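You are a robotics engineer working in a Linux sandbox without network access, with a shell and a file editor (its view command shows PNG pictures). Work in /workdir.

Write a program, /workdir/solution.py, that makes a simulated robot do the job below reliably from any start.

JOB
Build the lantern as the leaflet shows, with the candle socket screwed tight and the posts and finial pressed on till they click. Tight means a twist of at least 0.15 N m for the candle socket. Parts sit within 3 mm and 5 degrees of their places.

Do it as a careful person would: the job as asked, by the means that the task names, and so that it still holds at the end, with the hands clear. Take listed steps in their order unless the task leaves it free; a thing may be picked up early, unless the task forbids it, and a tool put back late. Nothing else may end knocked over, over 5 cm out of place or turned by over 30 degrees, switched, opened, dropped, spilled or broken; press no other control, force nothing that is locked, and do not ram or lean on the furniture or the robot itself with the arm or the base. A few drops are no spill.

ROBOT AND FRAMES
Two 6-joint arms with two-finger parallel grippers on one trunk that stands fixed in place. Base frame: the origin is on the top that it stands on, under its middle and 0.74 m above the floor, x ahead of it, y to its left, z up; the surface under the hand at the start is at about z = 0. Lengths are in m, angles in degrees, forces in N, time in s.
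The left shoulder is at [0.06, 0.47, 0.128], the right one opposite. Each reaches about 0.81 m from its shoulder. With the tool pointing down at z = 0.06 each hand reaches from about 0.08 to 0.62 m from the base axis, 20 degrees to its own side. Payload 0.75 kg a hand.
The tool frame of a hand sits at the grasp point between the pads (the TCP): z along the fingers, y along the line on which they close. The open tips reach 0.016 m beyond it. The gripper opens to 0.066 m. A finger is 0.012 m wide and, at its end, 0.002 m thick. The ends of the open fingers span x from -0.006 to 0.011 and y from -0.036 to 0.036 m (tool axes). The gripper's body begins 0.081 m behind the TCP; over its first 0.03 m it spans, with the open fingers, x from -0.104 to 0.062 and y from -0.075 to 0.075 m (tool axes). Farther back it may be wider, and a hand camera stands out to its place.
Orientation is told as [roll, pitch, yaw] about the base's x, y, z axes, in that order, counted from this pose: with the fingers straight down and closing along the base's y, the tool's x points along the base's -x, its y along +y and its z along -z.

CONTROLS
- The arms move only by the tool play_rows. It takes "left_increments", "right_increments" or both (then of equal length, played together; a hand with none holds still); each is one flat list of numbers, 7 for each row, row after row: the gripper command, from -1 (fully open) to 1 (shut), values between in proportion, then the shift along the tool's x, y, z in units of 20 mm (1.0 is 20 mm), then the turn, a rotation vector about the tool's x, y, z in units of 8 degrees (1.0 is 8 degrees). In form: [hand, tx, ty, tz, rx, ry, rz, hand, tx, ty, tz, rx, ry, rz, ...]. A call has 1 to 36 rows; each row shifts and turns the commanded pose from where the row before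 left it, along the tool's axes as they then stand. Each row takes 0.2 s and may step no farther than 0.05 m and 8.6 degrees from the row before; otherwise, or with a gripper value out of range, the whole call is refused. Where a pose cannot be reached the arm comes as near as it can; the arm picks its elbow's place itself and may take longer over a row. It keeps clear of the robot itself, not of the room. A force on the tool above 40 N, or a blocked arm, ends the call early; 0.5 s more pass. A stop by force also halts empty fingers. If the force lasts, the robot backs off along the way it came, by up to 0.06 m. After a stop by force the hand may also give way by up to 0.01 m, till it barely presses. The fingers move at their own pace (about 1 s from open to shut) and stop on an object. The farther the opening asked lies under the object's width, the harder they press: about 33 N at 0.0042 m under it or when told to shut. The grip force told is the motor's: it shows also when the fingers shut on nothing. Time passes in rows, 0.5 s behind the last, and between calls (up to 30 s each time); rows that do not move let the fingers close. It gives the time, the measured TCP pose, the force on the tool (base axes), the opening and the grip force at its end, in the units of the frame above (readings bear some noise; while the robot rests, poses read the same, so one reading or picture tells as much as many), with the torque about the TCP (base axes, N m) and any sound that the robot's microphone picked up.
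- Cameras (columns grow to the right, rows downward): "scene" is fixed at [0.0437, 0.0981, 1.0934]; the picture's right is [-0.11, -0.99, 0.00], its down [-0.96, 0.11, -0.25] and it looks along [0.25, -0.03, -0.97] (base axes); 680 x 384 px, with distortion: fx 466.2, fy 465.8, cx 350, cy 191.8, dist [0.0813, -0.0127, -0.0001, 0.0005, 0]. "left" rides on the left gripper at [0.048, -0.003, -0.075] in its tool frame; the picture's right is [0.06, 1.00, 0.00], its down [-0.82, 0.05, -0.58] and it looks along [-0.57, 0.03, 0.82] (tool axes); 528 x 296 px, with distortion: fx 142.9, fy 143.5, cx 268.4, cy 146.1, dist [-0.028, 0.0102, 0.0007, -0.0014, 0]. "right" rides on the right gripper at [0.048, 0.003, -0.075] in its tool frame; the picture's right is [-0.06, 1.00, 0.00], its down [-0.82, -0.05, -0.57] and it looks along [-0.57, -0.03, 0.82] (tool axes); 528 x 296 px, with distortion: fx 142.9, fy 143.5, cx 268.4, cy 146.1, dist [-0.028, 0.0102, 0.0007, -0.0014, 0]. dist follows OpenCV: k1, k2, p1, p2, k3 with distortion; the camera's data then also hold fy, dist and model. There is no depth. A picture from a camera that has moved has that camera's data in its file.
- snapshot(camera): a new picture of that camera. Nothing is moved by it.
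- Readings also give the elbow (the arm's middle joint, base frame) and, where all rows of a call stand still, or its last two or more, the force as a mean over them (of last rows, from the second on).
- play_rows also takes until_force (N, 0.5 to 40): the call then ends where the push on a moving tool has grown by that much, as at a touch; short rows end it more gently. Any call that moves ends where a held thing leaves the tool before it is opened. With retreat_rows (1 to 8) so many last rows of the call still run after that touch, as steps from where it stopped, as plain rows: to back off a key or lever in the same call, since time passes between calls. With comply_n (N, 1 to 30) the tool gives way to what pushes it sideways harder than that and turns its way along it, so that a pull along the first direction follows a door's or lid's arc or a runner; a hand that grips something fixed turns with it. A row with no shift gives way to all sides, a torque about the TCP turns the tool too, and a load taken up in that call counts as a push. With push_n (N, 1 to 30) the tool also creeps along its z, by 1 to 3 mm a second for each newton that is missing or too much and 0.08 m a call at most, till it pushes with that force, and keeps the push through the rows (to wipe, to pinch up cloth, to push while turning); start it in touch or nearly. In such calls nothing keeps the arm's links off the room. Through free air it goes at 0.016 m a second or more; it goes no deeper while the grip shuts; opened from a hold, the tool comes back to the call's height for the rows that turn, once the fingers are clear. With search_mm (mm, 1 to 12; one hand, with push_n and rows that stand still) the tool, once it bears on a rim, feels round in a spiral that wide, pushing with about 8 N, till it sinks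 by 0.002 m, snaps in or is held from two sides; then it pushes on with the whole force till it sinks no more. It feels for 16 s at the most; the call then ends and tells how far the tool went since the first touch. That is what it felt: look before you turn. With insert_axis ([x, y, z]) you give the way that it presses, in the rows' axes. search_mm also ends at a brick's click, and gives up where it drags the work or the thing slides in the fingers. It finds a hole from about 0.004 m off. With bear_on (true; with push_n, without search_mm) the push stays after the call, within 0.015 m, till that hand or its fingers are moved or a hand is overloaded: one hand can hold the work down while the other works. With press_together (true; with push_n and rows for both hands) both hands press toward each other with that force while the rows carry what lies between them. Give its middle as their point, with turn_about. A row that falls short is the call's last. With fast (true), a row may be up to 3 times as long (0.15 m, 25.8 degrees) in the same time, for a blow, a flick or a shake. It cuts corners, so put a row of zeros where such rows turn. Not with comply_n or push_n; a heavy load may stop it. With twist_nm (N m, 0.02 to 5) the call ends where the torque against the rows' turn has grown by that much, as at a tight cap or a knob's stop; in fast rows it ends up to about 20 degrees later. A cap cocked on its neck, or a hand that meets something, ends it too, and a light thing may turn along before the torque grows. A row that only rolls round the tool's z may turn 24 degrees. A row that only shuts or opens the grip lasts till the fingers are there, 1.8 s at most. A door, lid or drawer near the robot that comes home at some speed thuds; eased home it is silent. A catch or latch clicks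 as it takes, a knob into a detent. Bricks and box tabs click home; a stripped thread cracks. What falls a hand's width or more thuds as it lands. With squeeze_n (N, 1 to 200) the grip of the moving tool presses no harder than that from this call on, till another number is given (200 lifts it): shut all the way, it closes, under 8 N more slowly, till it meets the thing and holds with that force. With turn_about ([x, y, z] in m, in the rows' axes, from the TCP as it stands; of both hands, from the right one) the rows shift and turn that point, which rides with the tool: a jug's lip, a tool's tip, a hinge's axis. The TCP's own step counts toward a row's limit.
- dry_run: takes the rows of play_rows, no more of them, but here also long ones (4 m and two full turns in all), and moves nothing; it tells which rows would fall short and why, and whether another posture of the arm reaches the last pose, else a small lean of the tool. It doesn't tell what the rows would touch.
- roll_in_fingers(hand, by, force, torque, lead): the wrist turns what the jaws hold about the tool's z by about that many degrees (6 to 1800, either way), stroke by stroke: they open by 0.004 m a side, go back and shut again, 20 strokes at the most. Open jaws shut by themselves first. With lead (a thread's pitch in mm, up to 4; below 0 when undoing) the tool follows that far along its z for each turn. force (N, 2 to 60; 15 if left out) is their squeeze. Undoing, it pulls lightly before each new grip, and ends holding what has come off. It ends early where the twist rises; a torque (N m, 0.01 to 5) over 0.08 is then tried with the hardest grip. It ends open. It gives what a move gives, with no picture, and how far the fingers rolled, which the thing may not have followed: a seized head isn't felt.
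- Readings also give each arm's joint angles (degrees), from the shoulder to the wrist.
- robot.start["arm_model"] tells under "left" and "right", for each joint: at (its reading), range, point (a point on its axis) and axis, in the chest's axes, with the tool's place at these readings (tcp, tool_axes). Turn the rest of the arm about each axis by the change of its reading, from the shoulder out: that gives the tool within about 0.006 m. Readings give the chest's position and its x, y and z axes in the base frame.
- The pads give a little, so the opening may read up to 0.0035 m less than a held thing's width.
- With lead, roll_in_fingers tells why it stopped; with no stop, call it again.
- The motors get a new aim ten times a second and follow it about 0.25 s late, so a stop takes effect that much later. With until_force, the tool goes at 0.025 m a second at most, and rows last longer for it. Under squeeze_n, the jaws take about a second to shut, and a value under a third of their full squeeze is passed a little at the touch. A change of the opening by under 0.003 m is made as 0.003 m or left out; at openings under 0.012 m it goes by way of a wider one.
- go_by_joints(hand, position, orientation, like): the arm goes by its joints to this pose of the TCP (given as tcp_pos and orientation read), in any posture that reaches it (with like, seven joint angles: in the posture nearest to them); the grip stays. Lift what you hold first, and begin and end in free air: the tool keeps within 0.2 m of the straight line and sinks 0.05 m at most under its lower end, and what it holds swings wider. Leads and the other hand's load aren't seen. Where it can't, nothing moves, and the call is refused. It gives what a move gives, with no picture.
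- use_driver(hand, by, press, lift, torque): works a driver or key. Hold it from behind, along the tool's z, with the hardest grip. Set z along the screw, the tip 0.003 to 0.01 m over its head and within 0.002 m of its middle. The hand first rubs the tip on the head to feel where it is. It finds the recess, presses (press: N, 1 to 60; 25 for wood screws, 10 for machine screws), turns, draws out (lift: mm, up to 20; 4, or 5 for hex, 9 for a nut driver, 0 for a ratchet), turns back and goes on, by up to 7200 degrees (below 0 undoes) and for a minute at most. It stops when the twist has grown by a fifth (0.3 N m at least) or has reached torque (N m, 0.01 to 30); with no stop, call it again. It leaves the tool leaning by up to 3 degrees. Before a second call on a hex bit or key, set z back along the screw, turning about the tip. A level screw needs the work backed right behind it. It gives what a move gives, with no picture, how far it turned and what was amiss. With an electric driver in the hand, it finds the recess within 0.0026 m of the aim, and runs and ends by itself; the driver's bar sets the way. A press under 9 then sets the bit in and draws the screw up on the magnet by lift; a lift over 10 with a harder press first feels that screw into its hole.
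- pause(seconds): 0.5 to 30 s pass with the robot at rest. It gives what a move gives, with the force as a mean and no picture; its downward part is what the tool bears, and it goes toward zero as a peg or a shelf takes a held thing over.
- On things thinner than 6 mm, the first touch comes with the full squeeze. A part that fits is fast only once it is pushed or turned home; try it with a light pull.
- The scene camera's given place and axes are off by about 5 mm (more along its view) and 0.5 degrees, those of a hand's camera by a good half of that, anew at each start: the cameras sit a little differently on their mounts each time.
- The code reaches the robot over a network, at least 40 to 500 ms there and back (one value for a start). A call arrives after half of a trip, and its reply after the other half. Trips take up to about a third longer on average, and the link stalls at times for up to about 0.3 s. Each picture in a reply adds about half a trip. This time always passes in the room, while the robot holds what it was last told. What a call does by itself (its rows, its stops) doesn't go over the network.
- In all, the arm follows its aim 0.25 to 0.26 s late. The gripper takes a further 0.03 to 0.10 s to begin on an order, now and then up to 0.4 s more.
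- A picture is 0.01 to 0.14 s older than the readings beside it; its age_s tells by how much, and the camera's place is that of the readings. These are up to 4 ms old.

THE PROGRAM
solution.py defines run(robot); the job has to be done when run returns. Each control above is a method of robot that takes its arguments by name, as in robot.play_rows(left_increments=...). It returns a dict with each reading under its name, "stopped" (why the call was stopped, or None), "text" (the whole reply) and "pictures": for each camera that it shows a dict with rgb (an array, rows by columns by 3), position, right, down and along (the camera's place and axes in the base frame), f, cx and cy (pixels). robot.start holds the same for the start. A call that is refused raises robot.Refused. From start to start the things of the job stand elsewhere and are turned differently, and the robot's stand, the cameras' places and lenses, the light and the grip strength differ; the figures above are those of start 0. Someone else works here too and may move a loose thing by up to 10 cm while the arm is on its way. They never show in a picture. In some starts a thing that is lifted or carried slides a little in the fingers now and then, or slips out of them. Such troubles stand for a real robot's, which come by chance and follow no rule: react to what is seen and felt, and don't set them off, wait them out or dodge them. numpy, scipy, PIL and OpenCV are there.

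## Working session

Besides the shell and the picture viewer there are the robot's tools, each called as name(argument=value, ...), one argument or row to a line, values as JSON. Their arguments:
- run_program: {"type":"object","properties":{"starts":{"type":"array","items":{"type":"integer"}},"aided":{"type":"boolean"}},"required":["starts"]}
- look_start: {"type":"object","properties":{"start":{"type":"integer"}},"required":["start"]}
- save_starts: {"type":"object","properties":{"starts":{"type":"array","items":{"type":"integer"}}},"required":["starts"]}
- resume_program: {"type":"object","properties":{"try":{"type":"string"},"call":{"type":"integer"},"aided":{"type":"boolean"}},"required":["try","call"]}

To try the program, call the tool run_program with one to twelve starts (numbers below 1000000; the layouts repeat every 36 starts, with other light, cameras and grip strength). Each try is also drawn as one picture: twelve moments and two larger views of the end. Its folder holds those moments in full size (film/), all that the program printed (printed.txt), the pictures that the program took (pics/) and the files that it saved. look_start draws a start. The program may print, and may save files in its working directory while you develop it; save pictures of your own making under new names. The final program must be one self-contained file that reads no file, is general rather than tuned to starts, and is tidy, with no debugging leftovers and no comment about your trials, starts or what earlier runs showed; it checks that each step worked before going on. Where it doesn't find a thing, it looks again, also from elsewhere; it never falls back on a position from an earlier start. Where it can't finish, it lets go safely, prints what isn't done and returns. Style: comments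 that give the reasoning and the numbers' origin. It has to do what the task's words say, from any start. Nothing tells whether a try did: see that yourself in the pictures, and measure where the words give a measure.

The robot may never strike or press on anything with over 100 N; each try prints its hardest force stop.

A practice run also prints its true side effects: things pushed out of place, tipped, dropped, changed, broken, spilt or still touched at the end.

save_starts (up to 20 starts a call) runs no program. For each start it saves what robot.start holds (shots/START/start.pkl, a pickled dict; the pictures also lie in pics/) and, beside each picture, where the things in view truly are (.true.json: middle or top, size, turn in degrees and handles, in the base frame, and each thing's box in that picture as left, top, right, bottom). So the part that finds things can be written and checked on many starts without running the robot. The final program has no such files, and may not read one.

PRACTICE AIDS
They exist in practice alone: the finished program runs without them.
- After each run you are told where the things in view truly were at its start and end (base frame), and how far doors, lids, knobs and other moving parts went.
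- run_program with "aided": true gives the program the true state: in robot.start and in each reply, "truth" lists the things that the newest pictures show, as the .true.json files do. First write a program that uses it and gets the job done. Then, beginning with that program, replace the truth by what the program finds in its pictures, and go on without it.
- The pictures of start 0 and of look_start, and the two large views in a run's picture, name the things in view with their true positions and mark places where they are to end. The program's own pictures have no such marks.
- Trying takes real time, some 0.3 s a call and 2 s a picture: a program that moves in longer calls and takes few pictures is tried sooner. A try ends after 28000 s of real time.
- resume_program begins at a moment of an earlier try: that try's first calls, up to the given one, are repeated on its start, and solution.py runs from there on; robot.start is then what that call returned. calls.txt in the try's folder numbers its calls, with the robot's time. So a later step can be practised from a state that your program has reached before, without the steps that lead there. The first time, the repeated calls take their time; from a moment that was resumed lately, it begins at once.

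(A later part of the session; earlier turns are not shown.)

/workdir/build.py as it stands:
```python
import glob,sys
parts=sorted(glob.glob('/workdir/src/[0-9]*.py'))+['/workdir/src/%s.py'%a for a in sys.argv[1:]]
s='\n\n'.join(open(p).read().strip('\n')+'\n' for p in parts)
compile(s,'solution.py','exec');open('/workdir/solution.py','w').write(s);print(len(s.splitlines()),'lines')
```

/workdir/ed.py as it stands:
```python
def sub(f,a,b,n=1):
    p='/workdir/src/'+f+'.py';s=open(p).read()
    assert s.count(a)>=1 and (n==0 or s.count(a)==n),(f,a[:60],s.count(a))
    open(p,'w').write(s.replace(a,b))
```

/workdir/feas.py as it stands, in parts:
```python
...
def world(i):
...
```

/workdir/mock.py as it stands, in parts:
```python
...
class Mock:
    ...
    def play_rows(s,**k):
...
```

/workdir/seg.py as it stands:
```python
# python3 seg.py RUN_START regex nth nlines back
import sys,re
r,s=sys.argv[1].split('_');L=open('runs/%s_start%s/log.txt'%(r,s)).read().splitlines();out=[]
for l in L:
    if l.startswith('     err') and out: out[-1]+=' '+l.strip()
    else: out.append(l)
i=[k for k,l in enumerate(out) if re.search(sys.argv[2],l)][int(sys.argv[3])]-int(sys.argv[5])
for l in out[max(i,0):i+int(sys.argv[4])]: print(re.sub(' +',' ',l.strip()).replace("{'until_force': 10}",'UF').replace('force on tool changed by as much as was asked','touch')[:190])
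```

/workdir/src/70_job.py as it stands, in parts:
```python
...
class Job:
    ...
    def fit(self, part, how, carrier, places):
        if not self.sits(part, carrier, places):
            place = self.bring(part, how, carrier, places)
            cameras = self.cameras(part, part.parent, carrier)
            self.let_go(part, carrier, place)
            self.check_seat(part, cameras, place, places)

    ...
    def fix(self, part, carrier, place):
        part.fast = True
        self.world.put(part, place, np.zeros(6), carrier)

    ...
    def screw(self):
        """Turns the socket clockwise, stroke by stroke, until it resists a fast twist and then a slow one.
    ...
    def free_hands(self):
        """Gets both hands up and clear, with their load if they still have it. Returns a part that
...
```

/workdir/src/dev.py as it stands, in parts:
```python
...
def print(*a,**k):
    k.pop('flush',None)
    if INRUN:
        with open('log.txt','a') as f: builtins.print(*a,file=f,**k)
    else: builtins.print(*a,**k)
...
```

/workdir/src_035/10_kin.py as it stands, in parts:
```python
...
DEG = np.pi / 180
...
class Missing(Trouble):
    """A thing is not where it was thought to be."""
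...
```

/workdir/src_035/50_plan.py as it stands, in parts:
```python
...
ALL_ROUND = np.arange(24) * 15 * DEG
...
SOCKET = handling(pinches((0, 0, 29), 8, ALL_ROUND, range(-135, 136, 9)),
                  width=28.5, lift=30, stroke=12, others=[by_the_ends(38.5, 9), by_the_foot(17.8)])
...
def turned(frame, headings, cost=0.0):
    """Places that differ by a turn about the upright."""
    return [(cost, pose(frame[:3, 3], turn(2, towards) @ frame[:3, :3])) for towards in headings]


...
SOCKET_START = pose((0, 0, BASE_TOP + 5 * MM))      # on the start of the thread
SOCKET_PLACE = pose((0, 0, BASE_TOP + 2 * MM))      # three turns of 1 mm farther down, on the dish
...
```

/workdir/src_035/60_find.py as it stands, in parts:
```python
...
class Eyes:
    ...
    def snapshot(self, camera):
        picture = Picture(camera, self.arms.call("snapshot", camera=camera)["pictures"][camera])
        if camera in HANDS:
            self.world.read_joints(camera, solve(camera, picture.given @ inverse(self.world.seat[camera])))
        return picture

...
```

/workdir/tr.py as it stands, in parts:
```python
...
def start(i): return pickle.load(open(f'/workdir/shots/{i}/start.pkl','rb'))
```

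```bash
cd /workdir; grep -h "squeeze_n': 6}" runs/036_*/log.txt | awk '{print $NF}' | tr '\n' ' '; echo; sed -n '/def dish_shape/,/^def /p' src/20_shapes.py; python3 seg.py 036_386 'TROUBLE' 0 22 12 | cut -c1-200; python3 seg.py 036_386 'TRUE MOVE' 0 50 45 | cut -c1-200; cat runs/035_start389/printed.txt | cut -c1-200
```

```text
w55.5 w53.0 w55.5 w53.3 w53.9 w55.4 w55.4 w53.9 w54.8 w54.0 w53.5 w54.1 w53.8 w55.0 w54.4 w54.7 
def dish_shape(foot=24.1, rim=27.7, high=11, wall=1.3, floor=1.8, inner=22.9, hole=3.6):
    shape = Shape(creases=True).lathe("tin", [(inner, floor - 0.4), (inner, floor)])
    shape.bowl("tin wall", [(inner, floor), (rim - wall, high), (rim, high), (foot, 0)])
    return shape.lathe("table", [(hole, floor), (hole, floor + 0.05)]).fills(27.5, 0, 12)


def socket_shape(stem=8.9, neck=14.2, shoulder=18.9, cup=14.4, high=38.5, bore=10.7):
#334 t818 l r24 UF F[0 0 5] w2.5 err [1.2 -1.2 2.4]mm [0.0 0.0 0.2]d
short 2.4
#335 t820 l r3 F[-1 0 3] w17.4
#336 t822 l r6 F[ 1 0 -5] w17.4 err [-0.3 -0.8 3.1]mm [-0.3 0.1 -0.2]d
look104 r base:0.76(0.2 0.1d)E[3.0 -7.7 -0.2] blue:0.88(0.4 0.1d)E[-1.0 0.5 0.4]
astray 0.4 [0.2 0.0 0.4]mm [-0.2 -0.0 180.0]d
== 8 the green and blue panes cpu 117
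TAKE red pane right lean 40 cost 1.5
#339 t826 r r3 F[-1 -4 -1] w17.7
#340 t833 r r28 F[0 0 3] w17.7 err [-3.5 -1.2 1.8]mm [0.3 0.1 0.7]d
look106 r base:0.52(0.0 0.0d)E[2.9 -7.7 -0.2] rack:0.52(0.0 0.0d)E[-2.9 1.3 0.0] red:0.25(0.0 0.0d)E[-3.8 0.9 -0.0]
the rack is not where it was
TROUBLE the rack is not where it was
FIND rack {}
#343 t842 l r27 F[ 0 1 -6] w17.4
#344 t844 r r7 F[0 2 4] w66.0
look108 r base:0.61(0.4 0.0d)E[3.2 -7.5 -0.2] rack:0.58(1.3 0.5d)E[-2.7 2.2 -0.0] holder:0.94(0.1 0.2d) frame:1.00(0.1 0.1d)E[-6.7 -0.1 0.1] roof:0.74(0.4 0.1d)E[-4.8 3.2 -0.2] finial:0.54(0
TAKE red pane right lean 40 cost 1.5
#347 t849 r r3 F[-1 0 3] w17.7
#348 t852 r r11 F[-1 -1 2] w17.7 err [1.6 -0.1 -1.3]mm [-0.2 0.3 -0.3]d
look110 r base:0.53(0.0 0.0d)E[3.2 -7.5 -0.3] rack:0.53(0.0 0.0d)E[-2.8 1.5 0.0] red:0.36(0.0 0.0d)E[-3.7 1.2 -0.1]
#350 t856 r r8 UF F[0 0 4] w17.7 err [1.2 1.1 1.4]mm [-0.0 -0.1 -0.3]d
astray 1.5 [-0.6 0.9 1.2]mm [0.0 0.3 0.1]d
#87 t245 l r5 F[-1 1 2] w26.4
#88 t247 l r5 F[-4 3 1] w26.4
#89 t249 l r5 F[ 0 -1 0] w26.4
#90 t251 l r5 F[0 0 1] w26.4
#91 t253 l r5 F[-1 0 1] w26.4
#92 t255 l r8 UF F[-2 1 3] w26.4 err [0.6 0.7 2.5]mm [-0.1 0.2 0.3]d
short 2.5
look33 rl base:0.89(0.4 0.1d)E[1.8 -7.8 0.0] socket:0.81(0.6 1.2d)E[0.2 -0.0 1.0]
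astray 0.7 [0.3 0.3 0.5]mm [0.8 -0.3 0.5]d
#95 t259 l r3 F[0 0 2] w42.2
#96 t261 l r6 F[ 2 -1 -5] w42.2 err [-0.6 -0.1 3.6]mm [-0.3 0.2 0.1]d
look35 r base:0.89(0.1 0.1d)E[1.9 -7.7 0.0] socket:0.76(0.8 0.6d)E[0.7 -0.0 -0.1]
astray 1.0 [0.5 -0.0 -0.6]mm [0.7 0.1 150.0]d
SWEEP left 224.99999999999997
#98 t269 r r29 F[5 1 5] w66.0
#99 t270 l r3 F[ 2 -2 -4] w42.2
#100 t278 l r36 F[-6 11 -4] w42.2
#101 t280 l r5 F[0 1 2] w42.2 err [-1.3 -1.1 3.0]mm [-0.1 -0.0 0.1]d
look36 l base:0.97(0.1 0.1d)E[1.9 -7.7 0.0] socket:0.79(0.7 0.3d)E[-0.0 -0.1 -0.0]
#103 t284 l r8 UF F[0 0 3] w42.2 err [1.4 -1.1 -0.0]mm [0.1 0.1 -0.0]d
short -0.0
look37 l socket:0.91(0.1 0.1d)E[0.0 -0.0 -0.1]
#105 t287 l r3 {'squeeze_n': 200} F[-1 -1 5] w27.9
#106 t294 l r33 {'twist_nm': 0.2} F[ 2 -5 5] w27.9 Mz 0.16
#107 t296 l r3 F[-1 0 2] w42.8
#108 t299 l r12 F[0 3 1] w42.8
#109 t301 l r3 {'squeeze_n': 200} F[0 0 1] w28.2
#110 t310 l r33 {'twist_nm': 0.2} F[-4 5 1] w28.2 Mz 0.14
#111 t312 l r3 F[-2 1 1] w42.2
#112 t316 l r12 F[-5 7 -1] w42.2
#113 t317 l r3 {'squeeze_n': 200} F[-5 8 0] w28.2
#114 t328 l r33 {'twist_nm': 0.2} F[-4 2 2] w28.2 Mz 0.14
#115 t330 l r3 F[-3 3 1] w42.2
#116 t333 l r12 F[ 1 -2 1] w42.2
#117 t335 l r3 {'squeeze_n': 200} F[-3 5 0] w28.2
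#118 t345 l r33 {'twist_nm': 0.2} F[-4 5 0] w27.9 Mz 0.13
#119 t347 l r3 F[-1 1 1] w41.8
#120 t350 l r12 F[-3 3 -2] w41.8
#121 t352 l r3 {'squeeze_n': 200} F[-3 5 0] w28.2
#122 t363 l r33 {'twist_nm': 0.2} F[0 1 0] w28.2 row 30 (left hand): torque grew by amount asked Mz -0.32
#123 t364 l r8 {'twist_nm': 0.2} F[0 0 0] w28.2 row 3 (left hand): torque grew by amount asked Mz -0.32
#124 t366 l r3 F[-2 4 -1] w41.8
#125 t368 l r6 F[ 1 -1 -5] w41.8 err [-0.4 0.3 -2.5]mm [0.0 0.0 0.5]d
== 2 the socket, screwed tight cpu 75
TRUE MOVE base [-3. 3. 0.] -3.0
TAKE candle left lean 20 cost 0.6
#127 t371 l r3 F[ 2 -3 -4] w36.0
#128 t376 l r21 F[ 0 -1 4] w36.0 err [-4.6 0.6 -3.0]mm [-0.1 0.5 0.4]d
look39 l base:0.80(0.4 0.1d)E[3.5 -7.8 -0.1] candle:0.92(0.3 5.6d)E[2.1 -1.7 -0.1]cat: runs/035_start389/printed.txt: No such file or directory
```

```bash
cd /workdir; for s in 384 386 389 393 394 395 396 397 398 399 400 401; do echo -n "$s $(grep -h SWEEP runs/036_start$s/log.txt | head -1 | cut -c1-16): "; grep -h "twist_nm" runs/036_start$s/log.txt | sed -E 's/.* (r[0-9]+) \{.*(F\[[^]]*\]) (w[0-9.]+) +(row [0-9]+)?.*Mz (.*)/\1 \4 \5 |/' | tr '\n' ' '; grep -h "TRUE MOVE base" runs/036_start$s/log.txt | head -1; echo; done; python3 seg.py 036_389 'SWEEP' 0 40 2 | cut -c1-170; ls runs/035_start389 runs/035_start386
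```

```text
384 SWEEP left 224.9: r33  0.20 | r33  0.13 | r33  0.16 | r33  0.16 | r33 row 27 -0.42 | r8 row 4 -0.34 | 
386 SWEEP left 224.9: r33  0.16 | r33  0.14 | r33  0.14 | r33  0.13 | r33 row 30 -0.32 | r8 row 3 -0.32 |    TRUE MOVE base [-3.  3.  0.] -3.0

389 SWEEP left 224.9: r33  0.12 | r33  0.11 | r33  0.16 | r33  0.19 | r33 row 33 -0.34 | r8 row 4 -0.28 |    TRUE MOVE base [ 3. -2.  0.] -2.0

393 SWEEP left 224.9: r33  0.18 | r33  0.19 | r33  0.13 | r33  0.17 | r33 row 30 -0.37 | r8 row 4 -0.39 | 
394 SWEEP left 224.9: r33  0.16 | r33  0.10 | r33  0.13 | r33  0.17 | r33 row 31 -0.36 | r8 row 4 -0.39 |    TRUE MOVE base [-2.  3.  0.] 0.0

395 SWEEP left 224.9: r33  0.10 | r33  0.07 | r33  0.12 | r33  0.13 | r33 row 32 -0.40 | r8 row 4 -0.25 | 
396 SWEEP left 224.9: r33  0.13 | r33  0.11 | r33  0.13 | r33  0.12 | r33 row 29 -0.37 | r8 row 4 -0.38 | 
397 SWEEP left 224.9: r33  0.13 | r33  0.09 | r33  0.17 | r33  0.12 | r33 row 29 -0.39 | r8 row 4 -0.35 | 
398 SWEEP left 224.9: r33  0.15 | r33  0.08 | r33  0.06 | r33  0.10 | r33 row 33 -0.33 | r8 row 4 -0.26 | 
399 SWEEP left 224.9: r33  0.16 | r33  0.18 | r33  0.04 | r33  0.16 | r33 row 31 -0.33 | r8 row 4 -0.29 | 
400 SWEEP left 224.9: r33  0.15 | r33  0.13 | r33  0.13 | r33  0.12 | r33 row 29 -0.20 | r8 row 3 -0.32 | 
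401 SWEEP left 224.9: r33  0.13 | r33  0.11 | r33  0.14 | r33  0.19 | r33 row 33 -0.19 | r8 row 3 -0.19 | 
look29 r base:0.78(0.2 0.1d)E[1.0 1.2 -0.1] socket:0.83(1.2 0.6d)E[-0.1 1.3 1.0]
astray 1.4 [-0.1 1.1 0.5]mm [-0.6 -0.1 15.0]d
SWEEP left 224.99999999999997
#74 t182 r r22 F[6 0 4] w66.0
#75 t183 l r3 F[ 1 -2 -4] w42.2
#76 t187 l r15 F[ 3 -3 4] w42.2 err [-1.6 -0.8 1.0]mm [0.0 0.1 -0.3]d
look30 l base:0.99(0.1 0.0d)E[1.1 1.2 -0.1] socket:0.77(1.6 0.5d)E[0.4 -0.4 1.0]
#78 t189 l r5 F[-2 4 0] w42.2
#79 t191 l r8 UF F[ 1 -1 4] w42.2 err [1.5 -1.4 1.7]mm [-0.2 0.1 0.1]d
short 1.7
look31 l socket:0.79(0.3 0.2d)E[0.4 -0.3 0.7]
#81 t193 l r3 {'squeeze_n': 200} F[ 1 -1 4] w28.2
#82 t204 l r33 {'twist_nm': 0.2} F[ 1 -2 3] w28.2 Mz 0.12
#83 t206 l r3 F[ 3 -4 2] w42.2
#84 t209 l r12 F[-2 4 0] w42.2
#85 t210 l r3 {'squeeze_n': 200} F[-1 3 1] w28.2
#86 t222 l r33 {'twist_nm': 0.2} F[-1 0 2] w28.2 Mz 0.11
#87 t223 l r3 F[-1 1 0] w42.2
#88 t226 l r12 F[ 2 -3 2] w42.2
#89 t228 l r3 {'squeeze_n': 200} F[ 1 -3 2] w26.9
#90 t238 l r33 {'twist_nm': 0.2} F[-3 6 -1] w26.2 Mz 0.16
#91 t240 l r3 F[-1 2 0] w42.2
#92 t243 l r12 F[-1 1 0] w42.2
#93 t244 l r3 {'squeeze_n': 200} F[ 2 -2 3] w26.2
#94 t254 l r33 {'twist_nm': 0.2} F[ 2 -4 3] w26.2 Mz 0.19
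#95 t255 l r3 F[ 2 -3 1] w42.2
#96 t258 l r12 F[-1 2 0] w42.2
#97 t260 l r3 {'squeeze_n': 200} F[-1 1 0] w26.2
#98 t270 l r33 {'twist_nm': 0.2} F[0 0 0] w26.2 row 33 (left hand): torque grew by amount asked Mz -0.34
#99 t272 l r8 {'twist_nm': 0.2} F[2 0 0] w26.2 row 4 (left hand): torque grew by amount asked Mz -0.28
#100 t273 l r3 F[-1 1 0] w42.2
#101 t275 l r6 F[ 0 0 -5] w42.2 err [-0.2 1.2 -2.5]mm [0.4 0.1 0.9]d
== 2 the socket, screwed tight cpu 55
TAKE candle left lean 10 cost 0.1
#103 t277 l r3 F[ 0 0 -5] w36.0
#104 t282 l r22 F[0 0 3] w36.0 err [1.5 -3.5 -1.8]mm [0.2 -0.5 0.9]d
look33 l base:0.90(0.2 0.1d)E[1.3 1.7 -0.1] candle:0.88(0.5 0.3d)E[0.2 -1.2 -0.1]
#106 t284 l r5 F[ 1 -1 3] w36.0
#107 t286 l r8 UF F[ 0 -2 3] w36.0 err [-0.8 0.3 0.2]mm [-0.0 0.1 -0.0]d
short 0.2
runs/035_start386:

runs/035_start389:
```

```bash
cd /workdir; grep -n "SOCKET_START\|SOCKET_PLACE\|DISH_PLACE\|BASE_TOP" src/20_shapes.py; sed -n '/def socket_shape/,/^def /p' src/20_shapes.py; for s in 384 386 389 393 394 395 396 397 398 399 400 401; do echo -n "$s: "; grep -h "twist_nm" runs/036_start$s/log.txt | grep -o "w2[0-9.]*" | tr '\n' ' '; python3 seg.py 036_$s 'twist_nm' 0 6 6 | grep -o "short.*\|socket:[^ ]* [^ ]* [^ ]* [^ ]*" | tail -2 | tr '\n' ' '; echo; done; python3 lk.py 036_389 31,32,33 socket,dish
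```

```text
150:BASE_TOP, POST_OFFSET, CANDLE_LENGTH = 36 * MM, 55 * MM, 57 * MM
def socket_shape(stem=8.9, neck=14.2, shoulder=18.9, cup=14.4, high=38.5, bore=10.7):
    shape = Shape().lathe("brass wall", [(stem, 0), (stem, neck), (cup, shoulder), (cup, high - 0.1)])
    shape.lathe("brass", [(cup, high - 0.1), (cup, high)]).lathe("groove", [(bore, high), (bore, high + 0.05)])
    return shape.fills(14.3, 18, 39).fills(9, 0, 18)


def candle_shape(radius=9.8, high=CANDLE_LENGTH / MM):
384: w27.6 w26.4 w26.0 w26.0 w26.0 w26.0 short 1.2 socket:0.90(0.2 0.5d)E[0.0 -0.0 0.4] 
386: w27.9 w28.2 w28.2 w27.9 w28.2 w28.2 short -0.0 socket:0.91(0.1 0.1d)E[0.0 -0.0 -0.1] 
389: w28.2 w28.2 w26.2 w26.2 w26.2 w26.2 short 1.7 socket:0.79(0.3 0.2d)E[0.4 -0.3 0.7] 
393: w27.9 w28.1 w28.1 w28.1 w28.2 w28.2 short -1.8 socket:0.90(0.2 0.3d)E[0.1 0.2 0.3] 
394: w26.2 w26.1 w26.1 w26.1 w26.2 w26.2 short 0.1 socket:0.93(0.3 0.3d)E[0.4 -0.2 0.6] 
395: w28.1 w27.7 w26.1 w26.1 w26.1 w26.1 short 1.4 socket:0.83(0.3 0.2d)E[0.1 -0.2 0.4] 
396: w26.1 w26.1 w26.3 w26.3 w26.1 w26.1 short 2.3 socket:0.82(0.2 0.2d)E[-0.0 -0.5 0.4] 
397: w26.1 w26.2 w26.2 w26.2 w26.2 w26.2 short 0.8 socket:0.89(0.4 0.2d)E[0.3 -0.1 0.9] 
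398: w26.4 w26.2 w26.2 w26.4 w26.4 w26.4 short 0.8 socket:0.81(0.4 0.5d)E[0.5 -0.1 0.3] 
399: w26.2 w26.2 w26.2 w26.2 w26.2 w26.2 short 0.7 socket:0.86(0.1 0.3d)E[0.3 -0.1 0.4] 
400: w26.5 w26.0 w26.0 w27.5 w26.2 w26.2 short 0.3 socket:0.89(0.2 0.3d)E[0.2 0.1 0.3] 
401: w28.2 w28.2 w28.2 w28.2 w26.4 w26.4 short 1.3 socket:0.83(0.3 0.4d)E[0.1 -0.3 0.8] 
```

View /workdir/v/a.png

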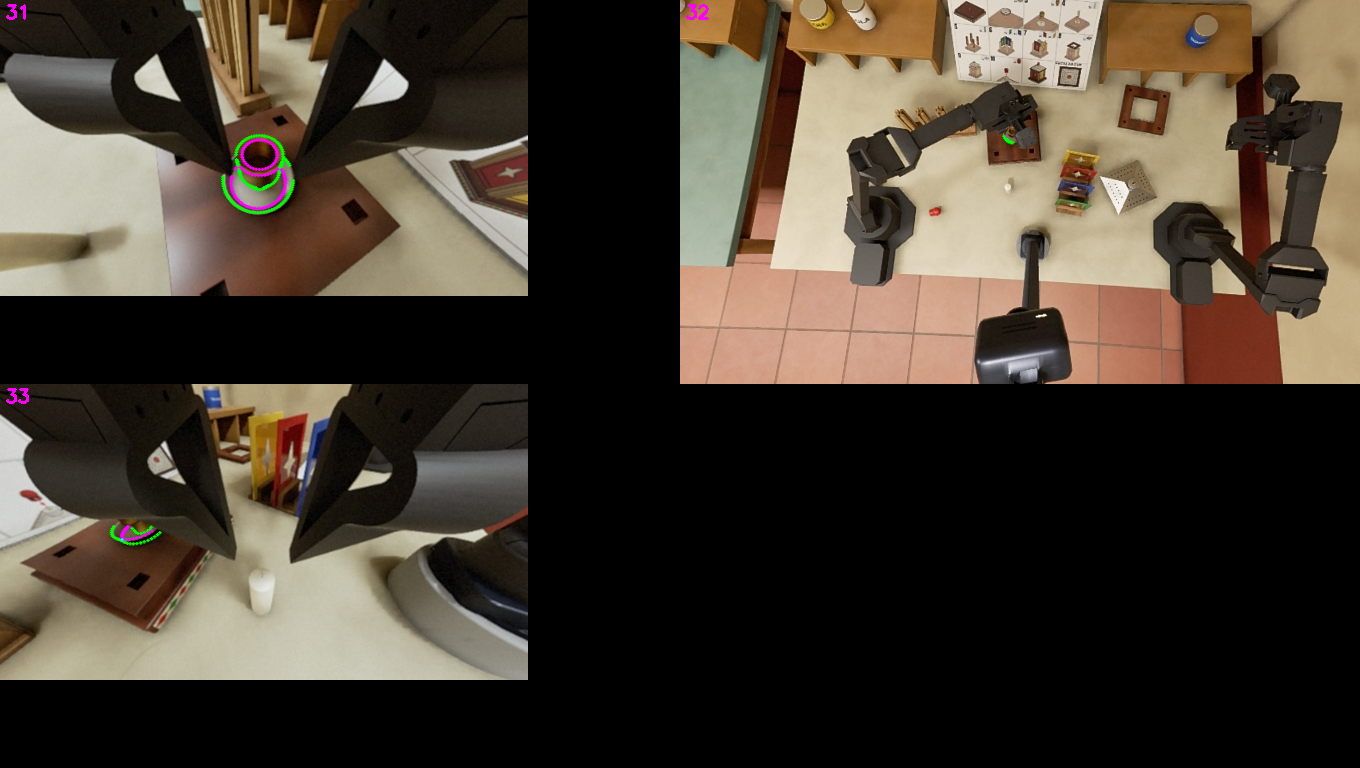

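```bash
cd /workdir; sed -n 145,175p src/20_shapes.py; grep -n "SOCKET_START" src/*.py; ls runs/036_start389/cp_*; sed -n 120,222p src/dev.py
```

```text
SHADE = 0.5 * np.array([-1, 0.16, 0.28])
MOTLEY = ("print", "red glass", "green glass", "blue glass", "yellow glass")

# The parts, measured in the hand cameras' pictures. Each stands upright on its origin, as it does
# in the lantern, except that a post's origin is at its shoulder, over the tenon.
BASE_TOP, POST_OFFSET, CANDLE_LENGTH = 36 * MM, 55 * MM, 57 * MM
CORNERS = ((1, 1), (-1, 1), (-1, -1), (1, -1))


def base_shape(step=18, top=36, stud=2.9, tip=49.4, half=78, hole=7.6, at=55):
    shape = Shape().box("mahogany", half, step, top).box("print", 84, 0, step - 3).box("mahogany", 84, step - 3, step)
    for x, y in CORNERS:
        shape.box("hole", hole, top, top + 0.05, at=(at * x, at * y))
    return shape.lathe("brass", [(stud, top), (stud, tip), (1.5, 52)]).fills((84, 84), 0, 36).fills(3, 36, 52)


def dish_shape(foot=24.1, rim=27.7, high=11, wall=1.3, floor=1.8, inner=22.9, hole=3.6):
    shape = Shape(creases=True).lathe("tin", [(inner, floor - 0.4), (inner, floor)])
    shape.bowl("tin wall", [(inner, floor), (rim - wall, high), (rim, high), (foot, 0)])
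    return shape.lathe("table", [(hole, floor), (hole, floor + 0.05)]).fills(27.5, 0, 12)


def socket_shape(stem=8.9, neck=14.2, shoulder=18.9, cup=14.4, high=38.5, bore=10.7):
    shape = Shape().lathe("brass wall", [(stem, 0), (stem, neck), (cup, shoulder), (cup, high - 0.1)])
    shape.lathe("brass", [(cup, high - 0.1), (cup, high)]).lathe("groove", [(bore, high), (bore, high + 0.05)])
    return shape.fills(14.3, 18, 39).fills(9, 0, 18)


def candle_shape(radius=9.8, high=CANDLE_LENGTH / MM):
    shape = Shape().lathe("wax", [(radius, 0), (radius, high - 0.1)])
    return shape.lathe("lit wax", [(radius, high - 0.1), (radius, high)]).fills(10, 0, 61)
src/50_plan.py:219:SOCKET_START = pose((0, 0, BASE_TOP + 5 * MM))      # on the start of the thread
src/70_job.py:408:        self.fit(self.socket, SOCKET, self.base, turned(SOCKET_START, ALL_ROUND))
src/dev.py:214:                    r=job.relay(part,how,turned(w.pose(job.base)@SOCKET_START,ALL_ROUND),Plan(np.inf,None,None,None))
runs/036_start389/cp_0.pkl
runs/036_start389/cp_1.pkl
runs/036_start389/cp_2.pkl
runs/036_start389/cp_3.pkl
runs/036_start389/cp_4.pkl
runs/036_start389/cp_5.pkl
runs/036_start389/cp_6.pkl
runs/036_start389/cp_7.pkl
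runs/036_start389/cp_8.pkl
runs/036_start389/cp_9.pkl
        w,a,h=self.world,self.arms,plan.hand;P=w.pose(part);low=self.eyes.marks(part)[:,2].min();note('INJECT',part.name,where)
        if where.startswith('fly'):
            way=unit((w.pose(self.base)-P)[:3,3]*(1,1,0))*(.07 if part in self.posts else .025)+.04*UP
            aims=a.line(h,pose(way)@w.pose(h),12*MM);k=min(int(where[3])-1,len(aims)-1);aims=aims[:k+2]
            a.opening[h]=np.array([0]*k+[how.width+16*MM]*(len(aims)-k))
            try: a.play(h,aims)
            finally: a.opening[h]=how.width+16*MM
            a.slide(h,raised(w.pose(h),.02));a.grip(h,0)
            raise Trouble('a move was cut short: the held thing left the tool (injected)')
        if where in('mid','tilt'):
            way=(w.pose(self.base)-P)[:3,3]*(1,1,0);way=unit(way)*min(.3*np.linalg.norm(way),.07)
            try: a.travel(h,pose(way+.02*UP)@w.pose(h)@pose(axes=turn(1,(30 if where=='tilt' else 0)*DEG)))
            except Trouble as e: note('inj',e)
        elif where!='rise':
            spot=carry(w.pose(self.base),(.05,.012,.036+.03)) if where=='base' else min(free_spots(w,part),key=lambda s:np.linalg.norm(s-P[:3,3]))+.055*UP
            if where=='base': spot=min((carry(w.pose(self.base)@pose(axes=turn(2,q)),(.05,.012,.036+.03)) for q in SQUARE),key=lambda s:np.linalg.norm(s-SHOULDER[h]))
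            c=self.eyes.marks(part).mean(0);a.travel(h,pose(spot-(c[0],c[1],low))@w.pose(h))
        a.grip(h,min(how.width+8*MM,OPEN));a.grip(h,0)
        raise Trouble('a move was cut short: the held thing left the tool (injected)')
  @wrap(Job,'set_down')
  def _(f,self,part,how,carrier,place):
    (print if carrier else note)('SET',part.name,'on',carrier and carrier.name,'lean',lean(self.world.pose(carrier)@place@inverse(part.local)));return f(self,part,how,carrier,place)
  @wrap(Job,'astray')
  def _(f,self,part,carrier,place):
    r=f(self,part,carrier,place)
    if r!=DEV.get('ast') and (DEV.get('ast') is None or abs(r-DEV['ast'])>1e-5): print('   astray %.1f'%(r/MM),twist_txt(self.world.pose(part),self.world.pose(carrier)@place)) if r<.05 else 0
    DEV['ast']=r;return r
  @wrap(Job,'slid')
  def _(f,self,part,how,goal):
    d=twist_txt(inverse(part.local),self.held[1]);r=f(self,part,how,goal)
    if r: note('   SLID',part.name,d)
    return r
  @wrap(Job,'lower')
  def _(f,self,part,*a):
    r=f(self,part,*a)
    if not r: note('   NOT IN',part.name)
    return r
  @wrap(Job,'centre_roof')
  def _(f,self,hand):
    a=self.world.pose(hand);n=DEV['n'];f(self,hand);w=self.world
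    note('   CENTRE',(w.pose(self.roof)-w.pose(self.base))[:2,3]/MM,err_txt(self,self.roof),'moved',(w.pose(hand)-a)[:3,3]/MM,DEV['n']-n-2)
  @wrap(Job,'click')
  def _(f,self,part,hand):
    if 5000<=int(os.getcwd().split('start')[-1].split('_')[0])<5100 and part.parent in HANDS: self.pressed=part;return
    f(self,part,hand)
  @wrap(Job,'press_from_above')
  def _(f,self,part): n=DEV['n'];f(self,part);note('   ABOVE',part.name,self.arms.clicked,DEV['n']-n)
  @wrap(Job,'sweep')
  def _(f,self): r=f(self);print('SWEEP',r[0],r[2]/DEG);return r
  @wrap(Job,'recover')
  def _(f,self,trouble,regrip):
    note('TROUBLE',trouble,'regrip' if regrip else '')
    if not isinstance(trouble,Trouble): note('BUG',''.join(traceback.format_exception(trouble)))
    return f(self,trouble,regrip)
  def run(robot):
    robot=Spy(robot);first=0;me=os.getcwd().split('start')[-1].split('_')[0]
    R=json.load(open('/workdir/resume.json')) if os.path.exists('/workdir/resume.json') and robot.start['time']>0 else None
    now=robot.start
    if R: robot.start=pickle.load(open('/workdir/runs/%s/start.pkl'%R[0],'rb'))
    job=DEV['job']=Job(robot)
    if R: restore(job,pickle.load(open('/workdir/runs/%s/cp_%d.pkl'%tuple(R),'rb')));first=R[1]+1
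    if R:
        for h in HANDS:
            for _ in range(1): job.world.read_joints(h,solve(h,read_pose(now,h)))
            job.arms.aim[h]=job.world.joints[h];job.world.width[h]=now[h+'_width']
        job.eyes.upset.add(job.socket);job.eyes.find(job.socket)
    pickle.dump(dict(robot.start),open('start.pkl','wb'))
    try:
      for i,(name,step) in list(enumerate(job.steps()))[first:]:
        DEV['step']=i
        if 3000<=int(me)<3100 and i in(1,2,3,8,9,10,11,12): continue
        DEV['cap']=1200
        if not job.attempt(step): note('GAVE UP',name);builtins.print('GAVE UP',name);break
        pickle.dump(state_of(job),open('cp_%d.pkl'%i,'wb'));note('== %d'%i,name,'cpu %.0f'%time.process_time())
        if i==0:
            DEV['truth']=list(DEV['all'].values());w=job.world;out=[]
            for b in job.eyes.things:
                t=truth_of(w,b)
                if t is None: out.append(b.name+':?');continue
                e=np.linalg.norm((centre(w,b)-t['centre'])[:2])/MM;a=0
                if b.name in('socket','finial'): a=abs((heading(w.pose(b)[:3,2])/DEG-t['yaw'])%360-180)
                if b.name=='rack': a=abs((heading(w.pose(b)[:3,0])/DEG-t['yaw']+180)%360-180)
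                if b.name=='candle': a=np.arccos(w.pose(b)[2,2])/DEG
                if e>7 or a>15 or 0<job.eyes.confirmed.get(b,0)<.3: out.append('%s:%.0fmm %.0fd m%.2f'%(b.name,e,a,job.eyes.confirmed.get(b,0)))
            note('SURVEY',*out)
        if 6000<=int(me)<6100:
            w=job.world;plain=globals()['choose']
            for part,how,k in([(job.socket,SOCKET,1),(job.finial,FINIAL,1),(job.socket,SOCKET,0)] if int(me)%2==0 else [(job.socket,SOCKET,0),(job.socket,SOCKET,0),(job.finial,FINIAL,1),(job.socket,SOCKET,1)]):
                def forced(world,p,h,goals,starts=None):
                    if starts is None and (abs(h.width-how.others[k].width)>1e-4): return [Plan(np.inf,None,None,None)]
                    if starts is None: goals=[g for g in goals if g[1][2,2]<.5]
                    return plain(world,p,h,goals,starts)
                globals()['choose']=forced
                def step():
                    r=job.relay(part,how,turned(w.pose(job.base)@SOCKET_START,ALL_ROUND),Plan(np.inf,None,None,None))
                    note('FORCED',part.name,['ends','foot'][k],r,err_txt(job,part),'tilt %.0f'%(np.arccos(w.pose(part)[2,2])/DEG))
                job.attempt(step)
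            break
        if R or os.path.exists('/workdir/STOP') or 4000<=int(me)<5000: break
      job.finish()
    except Cap: note('CAP');DEV['cap']=1e9
    except Exception: note('CRASH',traceback.format_exc());builtins.print('CRASH')
    job.eyes.snapshot('scene')
```

```bash
cd /workdir; sed -n 95,102p runs/036_start389/calls.txt | cut -c1-150; cat > solution.py <<'E'
import numpy as np
def run(robot):
    def base(r):
        r=robot.snapshot(camera='scene')
        return [(t['name'][:9],np.round(t['centre'],3).tolist(),t['yaw']) for t in r['truth'] if t['name'] in('lantern base','post holder')]
    def rows(g,a,n): return [g,0,0,0,0,0,a/n/8]*n
    def go(g,a,n,**k):
        r=robot.play_rows(left_increments=rows(g,a,n),**k)
        print(g,a,n,k,r['stopped'],r['left_width'],r['left_ft_torque'],r['left_joint angles'][-1],r.get('heard'));return r
    print(base(None));j0=robot.start['left_joint angles'][-1]
    go(-.27,0,3);go(-.27,-200,10)
    for i in range(4):
        go(1,0,3,squeeze_n=200);r=go(1,190,28,twist_nm=.2);a=r['left_joint angles'][-1];print(base(r))
        go(-.27,0,3);go(-.27,-(200-abs(a-j0)),10) if 200-abs(a-j0)>3 else 0
    go(1,0,3,squeeze_n=200)
    for i in range(5): go(1,3,2)
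    print(base(r))
E
```

```text
95 255.4 s play_rows
96 258.4 s play_rows
97 259.9 s play_rows
98 270.3 s play_rows
99 271.5 s play_rows
100 272.9 s play_rows
101 274.6 s play_rows
102 274.7 s snapshot
```

resume_program(
  try="036_start389",
  call=98,
  aided=true,
)

```text
start 389: the program ran to its end; ended at 307 s after 29 calls; force stops 0; side effects: far cup is still touched; picture: runs/037_start389/film.png
truly, at the start (base frame, m): lantern base middle [0.343, 0.08, 0.026], turned 9.0 degrees; drip dish middle [0.214, 0.23, 0.006], turned 66.0 degrees; lantern candle middle [0.173, 0.084, 0.031], turned 159.0 degrees; blue pane middle [0.175, -0.116, 0.072], turned -98.0 degrees; yellow pane middle [0.264, -0.128, 0.072], turned -98.0 degrees; red pane middle [0.22, -0.122, 0.072], turned -98.0 degrees; green pane middle [0.128, -0.109, 0.072], turned -98.0 degrees; top frame middle [0.46, -0.337, 0.007], turned -9.0 degrees; tin roof middle [0.202, -0.289, 0.04], turned -153.0 degrees; candle socket middle [0.07, 0.171, 0.015], turned 8.0 degrees; grooved post middle [0.349, 0.394, 0.088], turned -82.0 degrees; grooved post middle [0.357, 0.338, 0.088], turned -82.0 degrees; grooved post middle [0.365, 0.283, 0.088], turned -82.0 degrees; grooved post middle [0.373, 0.227, 0.088], turned -82.0 degrees; roof finial middle [0.091, 0.304, 0.013], turned 107.0 degrees; pane holder middle [0.196, -0.119, 0.017], turned -98.0 degrees
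truly, at the end (base frame, m): lantern base middle [0.343, 0.081, 0.026], turned 4.0 degrees; drip dish middle [0.343, 0.081, 0.042], turned 68.0 degrees; lantern candle middle [0.173, 0.084, 0.031], turned 159.0 degrees; blue pane middle [0.175, -0.116, 0.072], turned -98.0 degrees; yellow pane middle [0.264, -0.128, 0.072], turned -98.0 degrees; red pane middle [0.22, -0.122, 0.072], turned -98.0 degrees; green pane middle [0.128, -0.109, 0.072], turned -98.0 degrees; top frame middle [0.46, -0.337, 0.007], turned -9.0 degrees; tin roof middle [0.202, -0.289, 0.04], turned -153.0 degrees; candle socket middle [0.343, 0.081, 0.057], turned -180.0 degrees; grooved post middle [0.349, 0.394, 0.088], turned -82.0 degrees; grooved post middle [0.357, 0.338, 0.088], turned -82.0 degrees; grooved post middle [0.365, 0.283, 0.088], turned -82.0 degrees; grooved post middle [0.373, 0.227, 0.088], turned -82.0 degrees; roof finial middle [0.091, 0.304, 0.013], turned 107.0 degrees; post holder middle [0.361, 0.31, 0.012], turned -82.0 degrees
[('lantern b', [0.342, 0.08, 0.026], 8.0), ('post hold', [0.361, 0.31, 0.012], -82.0)]
-0.27 0 3 {} None 0.0422 [-0.11, -0.08, -0.09] -94.4 None
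-0.27 -200 10 {} None 0.0422 [-0.03, -0.09, -0.15] 105.2 None
1 0 3 {'squeeze_n': 200} None 0.0282 [0.22, 0.24, -0.01] 105.7 None
1 190 28 {'twist_nm': 0.2} stopped in row 5 (left hand): the torque grew by the amount asked; the commanded pose is now the measured one 0.0262 [-0.24, -0.04, -0.45] 83.6 None
[('lantern b', [0.342, 0.08, 0.026], 8.0), ('post hold', [0.361, 0.31, 0.012], -82.0)]
-0.27 0 3 {} None 0.0422 [0.11, -0.01, -0.15] 84.1 None
-0.27 -21.100000000000023 10 {} None 0.0422 [0.01, -0.04, -0.15] 104.8 None
1 0 3 {'squeeze_n': 200} None 0.0282 [-0.27, -0.03, -0.14] 105.0 None
1 190 28 {'twist_nm': 0.2} stopped in row 6 (left hand): the torque grew by the amount asked; the commanded pose is now the measured one 0.0262 [-0.27, -0.08, -0.49] 80.9 None
[('lantern b', [0.342, 0.08, 0.026], 8.0), ('post hold', [0.361, 0.31, 0.012], -82.0)]
-0.27 0 3 {} None 0.0422 [-0.07, 0.01, -0.14] 81.8 None
-0.27 -23.80000000000001 10 {} None 0.0422 [0.11, 0.01, -0.1] 105.2 None
1 0 3 {'squeeze_n': 200} None 0.0282 [0.1, 0.24, -0.14] 105.5 None
1 190 28 {'twist_nm': 0.2} stopped in row 6 (left hand): the torque grew by the amount asked; the commanded pose is now the measured one 0.0262 [0.07, -0.08, -0.5] 76.8 None
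[('lantern b', [0.343, 0.081, 0.026], 4.0), ('post hold', [0.361, 0.31, 0.012], -82.0)]
-0.27 0 3 {} None 0.0422 [0.05, 0.11, -0.06] 78.3 None
-0.27 -27.900000000000006 10 {} None 0.0422 [0.07, 0.11, -0.1] 106.0 None
1 0 3 {'squeeze_n': 200} None 0.0279 [0.23, 0.24, -0.05] 106.1 None
1 190 28 {'twist_nm': 0.2} stopped in row 3 (left hand): the torque grew by the amount asked; the commanded pose is now the measured one 0.0282 [0.05, 0.01, -0.29] 102.2 None
[('lantern b', [0.343, 0.081, 0.026], 4.0), ('post hold', [0.361, 0.31, 0.012], -82.0)]
-0.27 0 3 {} None 0.0422 [-0.13, 0.0, -0.1] 103.3 None
1 0 3 {'squeeze_n': 200} None 0.0279 [-0.18, 0.06, -0.01] 103.3 None
1 3 2 {} None 0.0282 [-0.14, -0.08, 0.43] 101.6 None
1 3 2 {} None 0.0282 [-0.01, 0.03, 0.42] 98.5 None
1 3 2 {} None 0.0282 [0.0, 0.0, 0.34] 95.5 None
1 3 2 {} None 0.0279 [-0.14, 0.0, 0.28] 92.4 None
1 3 2 {} None 0.0279 [-0.04, 0.06, 0.21] 89.3 None
[('lantern b', [0.343, 0.081, 0.026], 4.0), ('post hold', [0.361, 0.31, 0.012], -82.0)]
```

```bash
cd /workdir; export OMP_NUM_THREADS=1 OPENBLAS_NUM_THREADS=1; python3 - <<'E'
from ed import sub
sub('50_plan','width=53.5, lift=25, stroke=17, squeeze=6','width=55, lift=25, stroke=17, squeeze=6')
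sub('70_job','''            turns += abs(world.joints[hand][5] - first) / (360 * DEG)
''','''            turns += abs(world.joints[hand][5] - first) / (360 * DEG)
            if turns > 0.5:     # the thread has it now: to lift it again would lift the base
                self.fix(self.socket, self.base, SOCKET_PLACE)
''')
sub('70_job','''        self.fit(self.socket, SOCKET, self.base, turned(SOCKET_START, ALL_ROUND))
        self.screw()''','''        if not self.socket.fast:
            self.fit(self.socket, SOCKET, self.base, turned(SOCKET_START, ALL_ROUND))
        self.screw()''')
sub('70_job','''        missing = self.free_hands() or getattr(trouble, "body", None)
''','''        missing = self.free_hands() or getattr(trouble, "body", None)
        if missing and missing.fast:
            missing = missing.root
''')
E
sed -n 125,229p src/50_plan.py
```

```text
def slant(tools):
    """Upright fingers see and press best. Leaning ones do better with the camera under them, and
    they lean sideways only where nothing else will do."""
    lean = np.arccos(np.clip(-tools[..., 2, 2], -1, 1)) / (40 * DEG)
    return lean**2 * np.where(tools[..., 2, 0] > 0, 0.75, 0.5) + 8 * np.abs(tools[..., 2, 1])


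def taking(world, hand, how, frames):
    """The cost of each grip on a part at each of some poses."""
    costs, grips = (np.array(column) for column in zip(*how.grips))
    tools = np.array(frames)[:, None] @ grips
    room = Room(world, hand, world.scene(()), arm_balls(how.opening, settled=True))
    return costs + slant(tools) + strain(room, tools, STANDOFF * np.array([0, 0.2, 0.5, 1]), [1.6 * STANDOFF])


def placing(world, hand, part, how, grips, goals):
    """The cost of each (cost, pose) goal with each grip."""
    costs, frames = (np.array(column) for column in zip(*goals))
    tools = frames[:, None] @ grips
    room = Room(world, hand, world.scene((), [part]), arm_balls(how.opening, settled=True))
    return costs[:, None] + slant(tools) + strain(room, tools, (0, how.stroke, max(how.stroke + HOVER, STANDOFF)))


def choose(world, part, how, goals, starts=None):
    """The hand, the grip and the goal's number that take a part to one of its goals with the least
    strain: one plan for each pose that it might start from, or for the one that it has."""
    starts = [world.pose(part)] if starts is None else starts
    plans = [Plan(np.inf, None, None, None)] * len(starts)
    for hand in HANDS:
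        first = taking(world, hand, how, starts)
        usable = np.flatnonzero(np.isfinite(first).any(axis=0))
        if len(usable):
            grips = np.array([how.grips[index][1] for index in usable])
            second = placing(world, hand, part, how, grips, goals)
            for start, costs in enumerate(first[:, usable] + second.min(axis=0)):
                best = costs.argmin()
                if costs[best] < plans[start].cost:
                    plans[start] = Plan(costs[best], hand, grips[best], second[:, best].argmin())
    return plans


def free_spots(world, part, count=8):
    """Spots of bare table, spread out, on which a part can be set down for a change of grip."""
    spots = grid(np.array([(0.1, -0.3), (0.46, 0.42)]), 0.02)
    gaps = gaps_to(world.scene((), [part]), spots + 0.01 * UP, 0.2)
    merit = np.minimum(gaps - part.shape.radius, 0.06) - 0.1 * np.linalg.norm(spots - (0.27, 0.05, 0), axis=1)
    merit[gaps < part.shape.radius + 0.015] = -np.inf
    chosen = []
    while len(chosen) < count and np.isfinite(merit.max()):
        chosen.append(spots[merit.argmax()])
        merit[np.linalg.norm(spots - chosen[-1], axis=1) < 0.07] = -np.inf
    return chosen


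def viewpoints(world, hand, point, ranges, rises):
    """Tool poses all round a point whose camera has it just past the fingertips, with their headings."""
    tools, headings = [], []
    for towards, distance, rise in itertools.product(ALL_ROUND, ranges, rises):
        axes = tool_axes(towards, (68 - rise) * DEG)
        sight = turn(2, towards) @ turn(1, rise * DEG)[:, 0]
        tools.append(pose(point - distance * sight - axes @ world.seat[hand][:3, 3], axes))
        headings.append(towards)
    return np.array(tools), np.array(headings)


def lookout(world, hand, marks, busy=(), across=None, ranges=(0.2, 0.25, 0.3), rises=(12, 25, 40)):
    """A pose from which a hand sees some points well, clear of the other arm where it is and at
    some poses to come; if a heading is given, it looks across that. Returns a cost and the pose."""
    other = OTHER[hand]
    worker = [world.arm(other, world.joints_for(other, tool)) for tool in busy]
    room = Room(world, hand, world.scene([other] if busy else []) + sum(worker, []), arm_balls(OPEN))
    middle = marks.mean(axis=0)
    tools, headings = viewpoints(world, hand, middle, ranges, rises)
    joints = world.joints_for(hand, tools)
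    cost = strain(room, tools, [0]) + np.linalg.norm(tools[:, :3, 3] - middle, axis=1) * 6
    cost += np.minimum(np.abs(joints - world.joints[hand]).sum(axis=1) / (120 * DEG), 0.6)
    if across is not None:
        cost += np.cos(headings - across) ** 2 * 1.5
    screens = world.scene([other] if busy else [])
    best = np.inf, None
    for index in np.argsort(cost)[:40]:
        if cost[index] >= best[0]:
            break
        eye = (tools[index] @ world.seat[hand])[:3, 3]
        cramped = max(1 - room.clearance(joints[index])[0] / 0.03, 0)
        total = cost[index] + 4 * (hidden(screens, eye, marks, 0.03) + cramped)
        if total < best[0]:
            best = total, tools[index]
    return best


# Where each part belongs, in the frame of what carries it.
DISH_PLACE = pose((0, 0, BASE_TOP))
SOCKET_START = pose((0, 0, BASE_TOP + 5 * MM))      # on the start of the thread
SOCKET_PLACE = pose((0, 0, BASE_TOP + 2 * MM))      # three turns of 1 mm farther down, on the dish
CANDLE_PLACE = pose((0, 0, 19 * MM))
POST_PLACES = [pose((POST_OFFSET * x, POST_OFFSET * y, BASE_TOP)) for x, y in CORNERS]
PANE_PLACES = [pose(axes=turn(2, side)) @ pose((POST_OFFSET, 0, BASE_TOP), turn(2, 90 * DEG)) for side in SQUARE]
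FRAME_PLACE = pose((0, 0, BASE_TOP + 130 * MM))
ROOF_PLACE = pose((0, 0, 2.7 * MM))        # its lip is 10 mm high, the frame 12.8 mm
FINIAL_PLACE = pose((0, 0, 67.5 * MM))
# The leaflet's order of the panes, and their order round the lantern, anticlockwise from above.
PANES = ("green", "blue", "red", "yellow")
PANES_ROUND = ("red", "yellow", "blue", "green")
```

```bash
cd /workdir; export OMP_NUM_THREADS=1 OPENBLAS_NUM_THREADS=1; python3 - <<'E'
from ed import sub
sub('70_job','''            if turns > 0.5:     # the thread has it now: to lift it again would lift the base
                self.fix(self.socket, self.base, SOCKET_PLACE)
''','')
sub('70_job','''                raise Missing(self.socket, "has left the fingers")
''','''                raise Missing(self.socket, "has left the fingers")
            self.fix(self.socket, self.base, SOCKET_PLACE)      # to lift it again would now lift the base
''')
sub('70_job','''        self.screw()
        self.fix(self.socket, self.base, SOCKET_PLACE)
''','''        self.screw()
''')
E
sed -n '/    def screw/,/def fit_candle/p' src/70_job.py; python3 build.py; awk 'length>120' solution.py; grep -n "DEV\|pickle\|open(" solution.py | head; wc -l solution.py; python3 -m pyflakes solution.py 2>/dev/null | head; timeout 100 python3 mock.py 3 2>&1 | tail -4 | cut -c1-200; cp solution.py solution_038.py; rm -rf src_038; cp -r src src_038
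```

```text
    def screw(self):
        """Turns the socket clockwise, stroke by stroke, until it resists a fast twist and then a slow one.
        The thread has three turns; a stop before that may be the wrist's friction, and has to recur."""
        world, arms = self.world, self.arms
        hand, grip, stroke = self.sweep()
        arms.park(OTHER[hand])
        self.approach(self.socket, SCREWING, hand, grip)
        first, turns, stops = world.joints[hand][5], 0, 0
        while turns < 6:
            arms.grip(hand, 0, squeeze_n=SCREWING.squeeze)
            if not self.holds(hand, SCREWING):
                raise Missing(self.socket, "is not between the fingers")
            tight = (arms.roll(hand, stroke, 7 * DEG, twist_nm=TWIST)["stopped"]
                     and arms.roll(hand, 14 * DEG, 2 * DEG, twist_nm=TWIST)["stopped"])
            turns += abs(world.joints[hand][5] - first) / (360 * DEG)
            if not self.holds(hand, SCREWING):
                raise Missing(self.socket, "has left the fingers")
            self.fix(self.socket, self.base, SOCKET_PLACE)      # to lift it again would now lift the base
            arms.grip(hand, SCREWING.opening)
            stops = stops + 1 if tight else 0
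            if stops > (0 if turns > 2.7 else 2):
                arms.rise(hand, STANDOFF)
                return
            arms.free(arms.roll(hand, SENSE[hand] * (first - arms.aim[hand][5]), 20 * DEG))
        raise Trouble("the socket turns without getting tight")

    def fit_socket(self):
        if not self.socket.fast:
            self.fit(self.socket, SOCKET, self.base, turned(SOCKET_START, ALL_ROUND))
        self.screw()
        self.world.loosen(self.base, 2 * self.base.give)

    def fit_candle(self):
2551 lines
2551 solution.py
3 dis:l0(0)0 soc:l-36(2)54 swl225 can:l0(0)0 pos:l0(0)0 pos:l0(0)0 pos:l0(0)0 pos:l0(0)0 gre:l20(0)20 blu:l20(0)20 red:l20(0)20 yel:l30(1)30 fra:r45(4)45 roo:l50(3)50 fin:l10(3)-72 | 765s 219 calls cp
```

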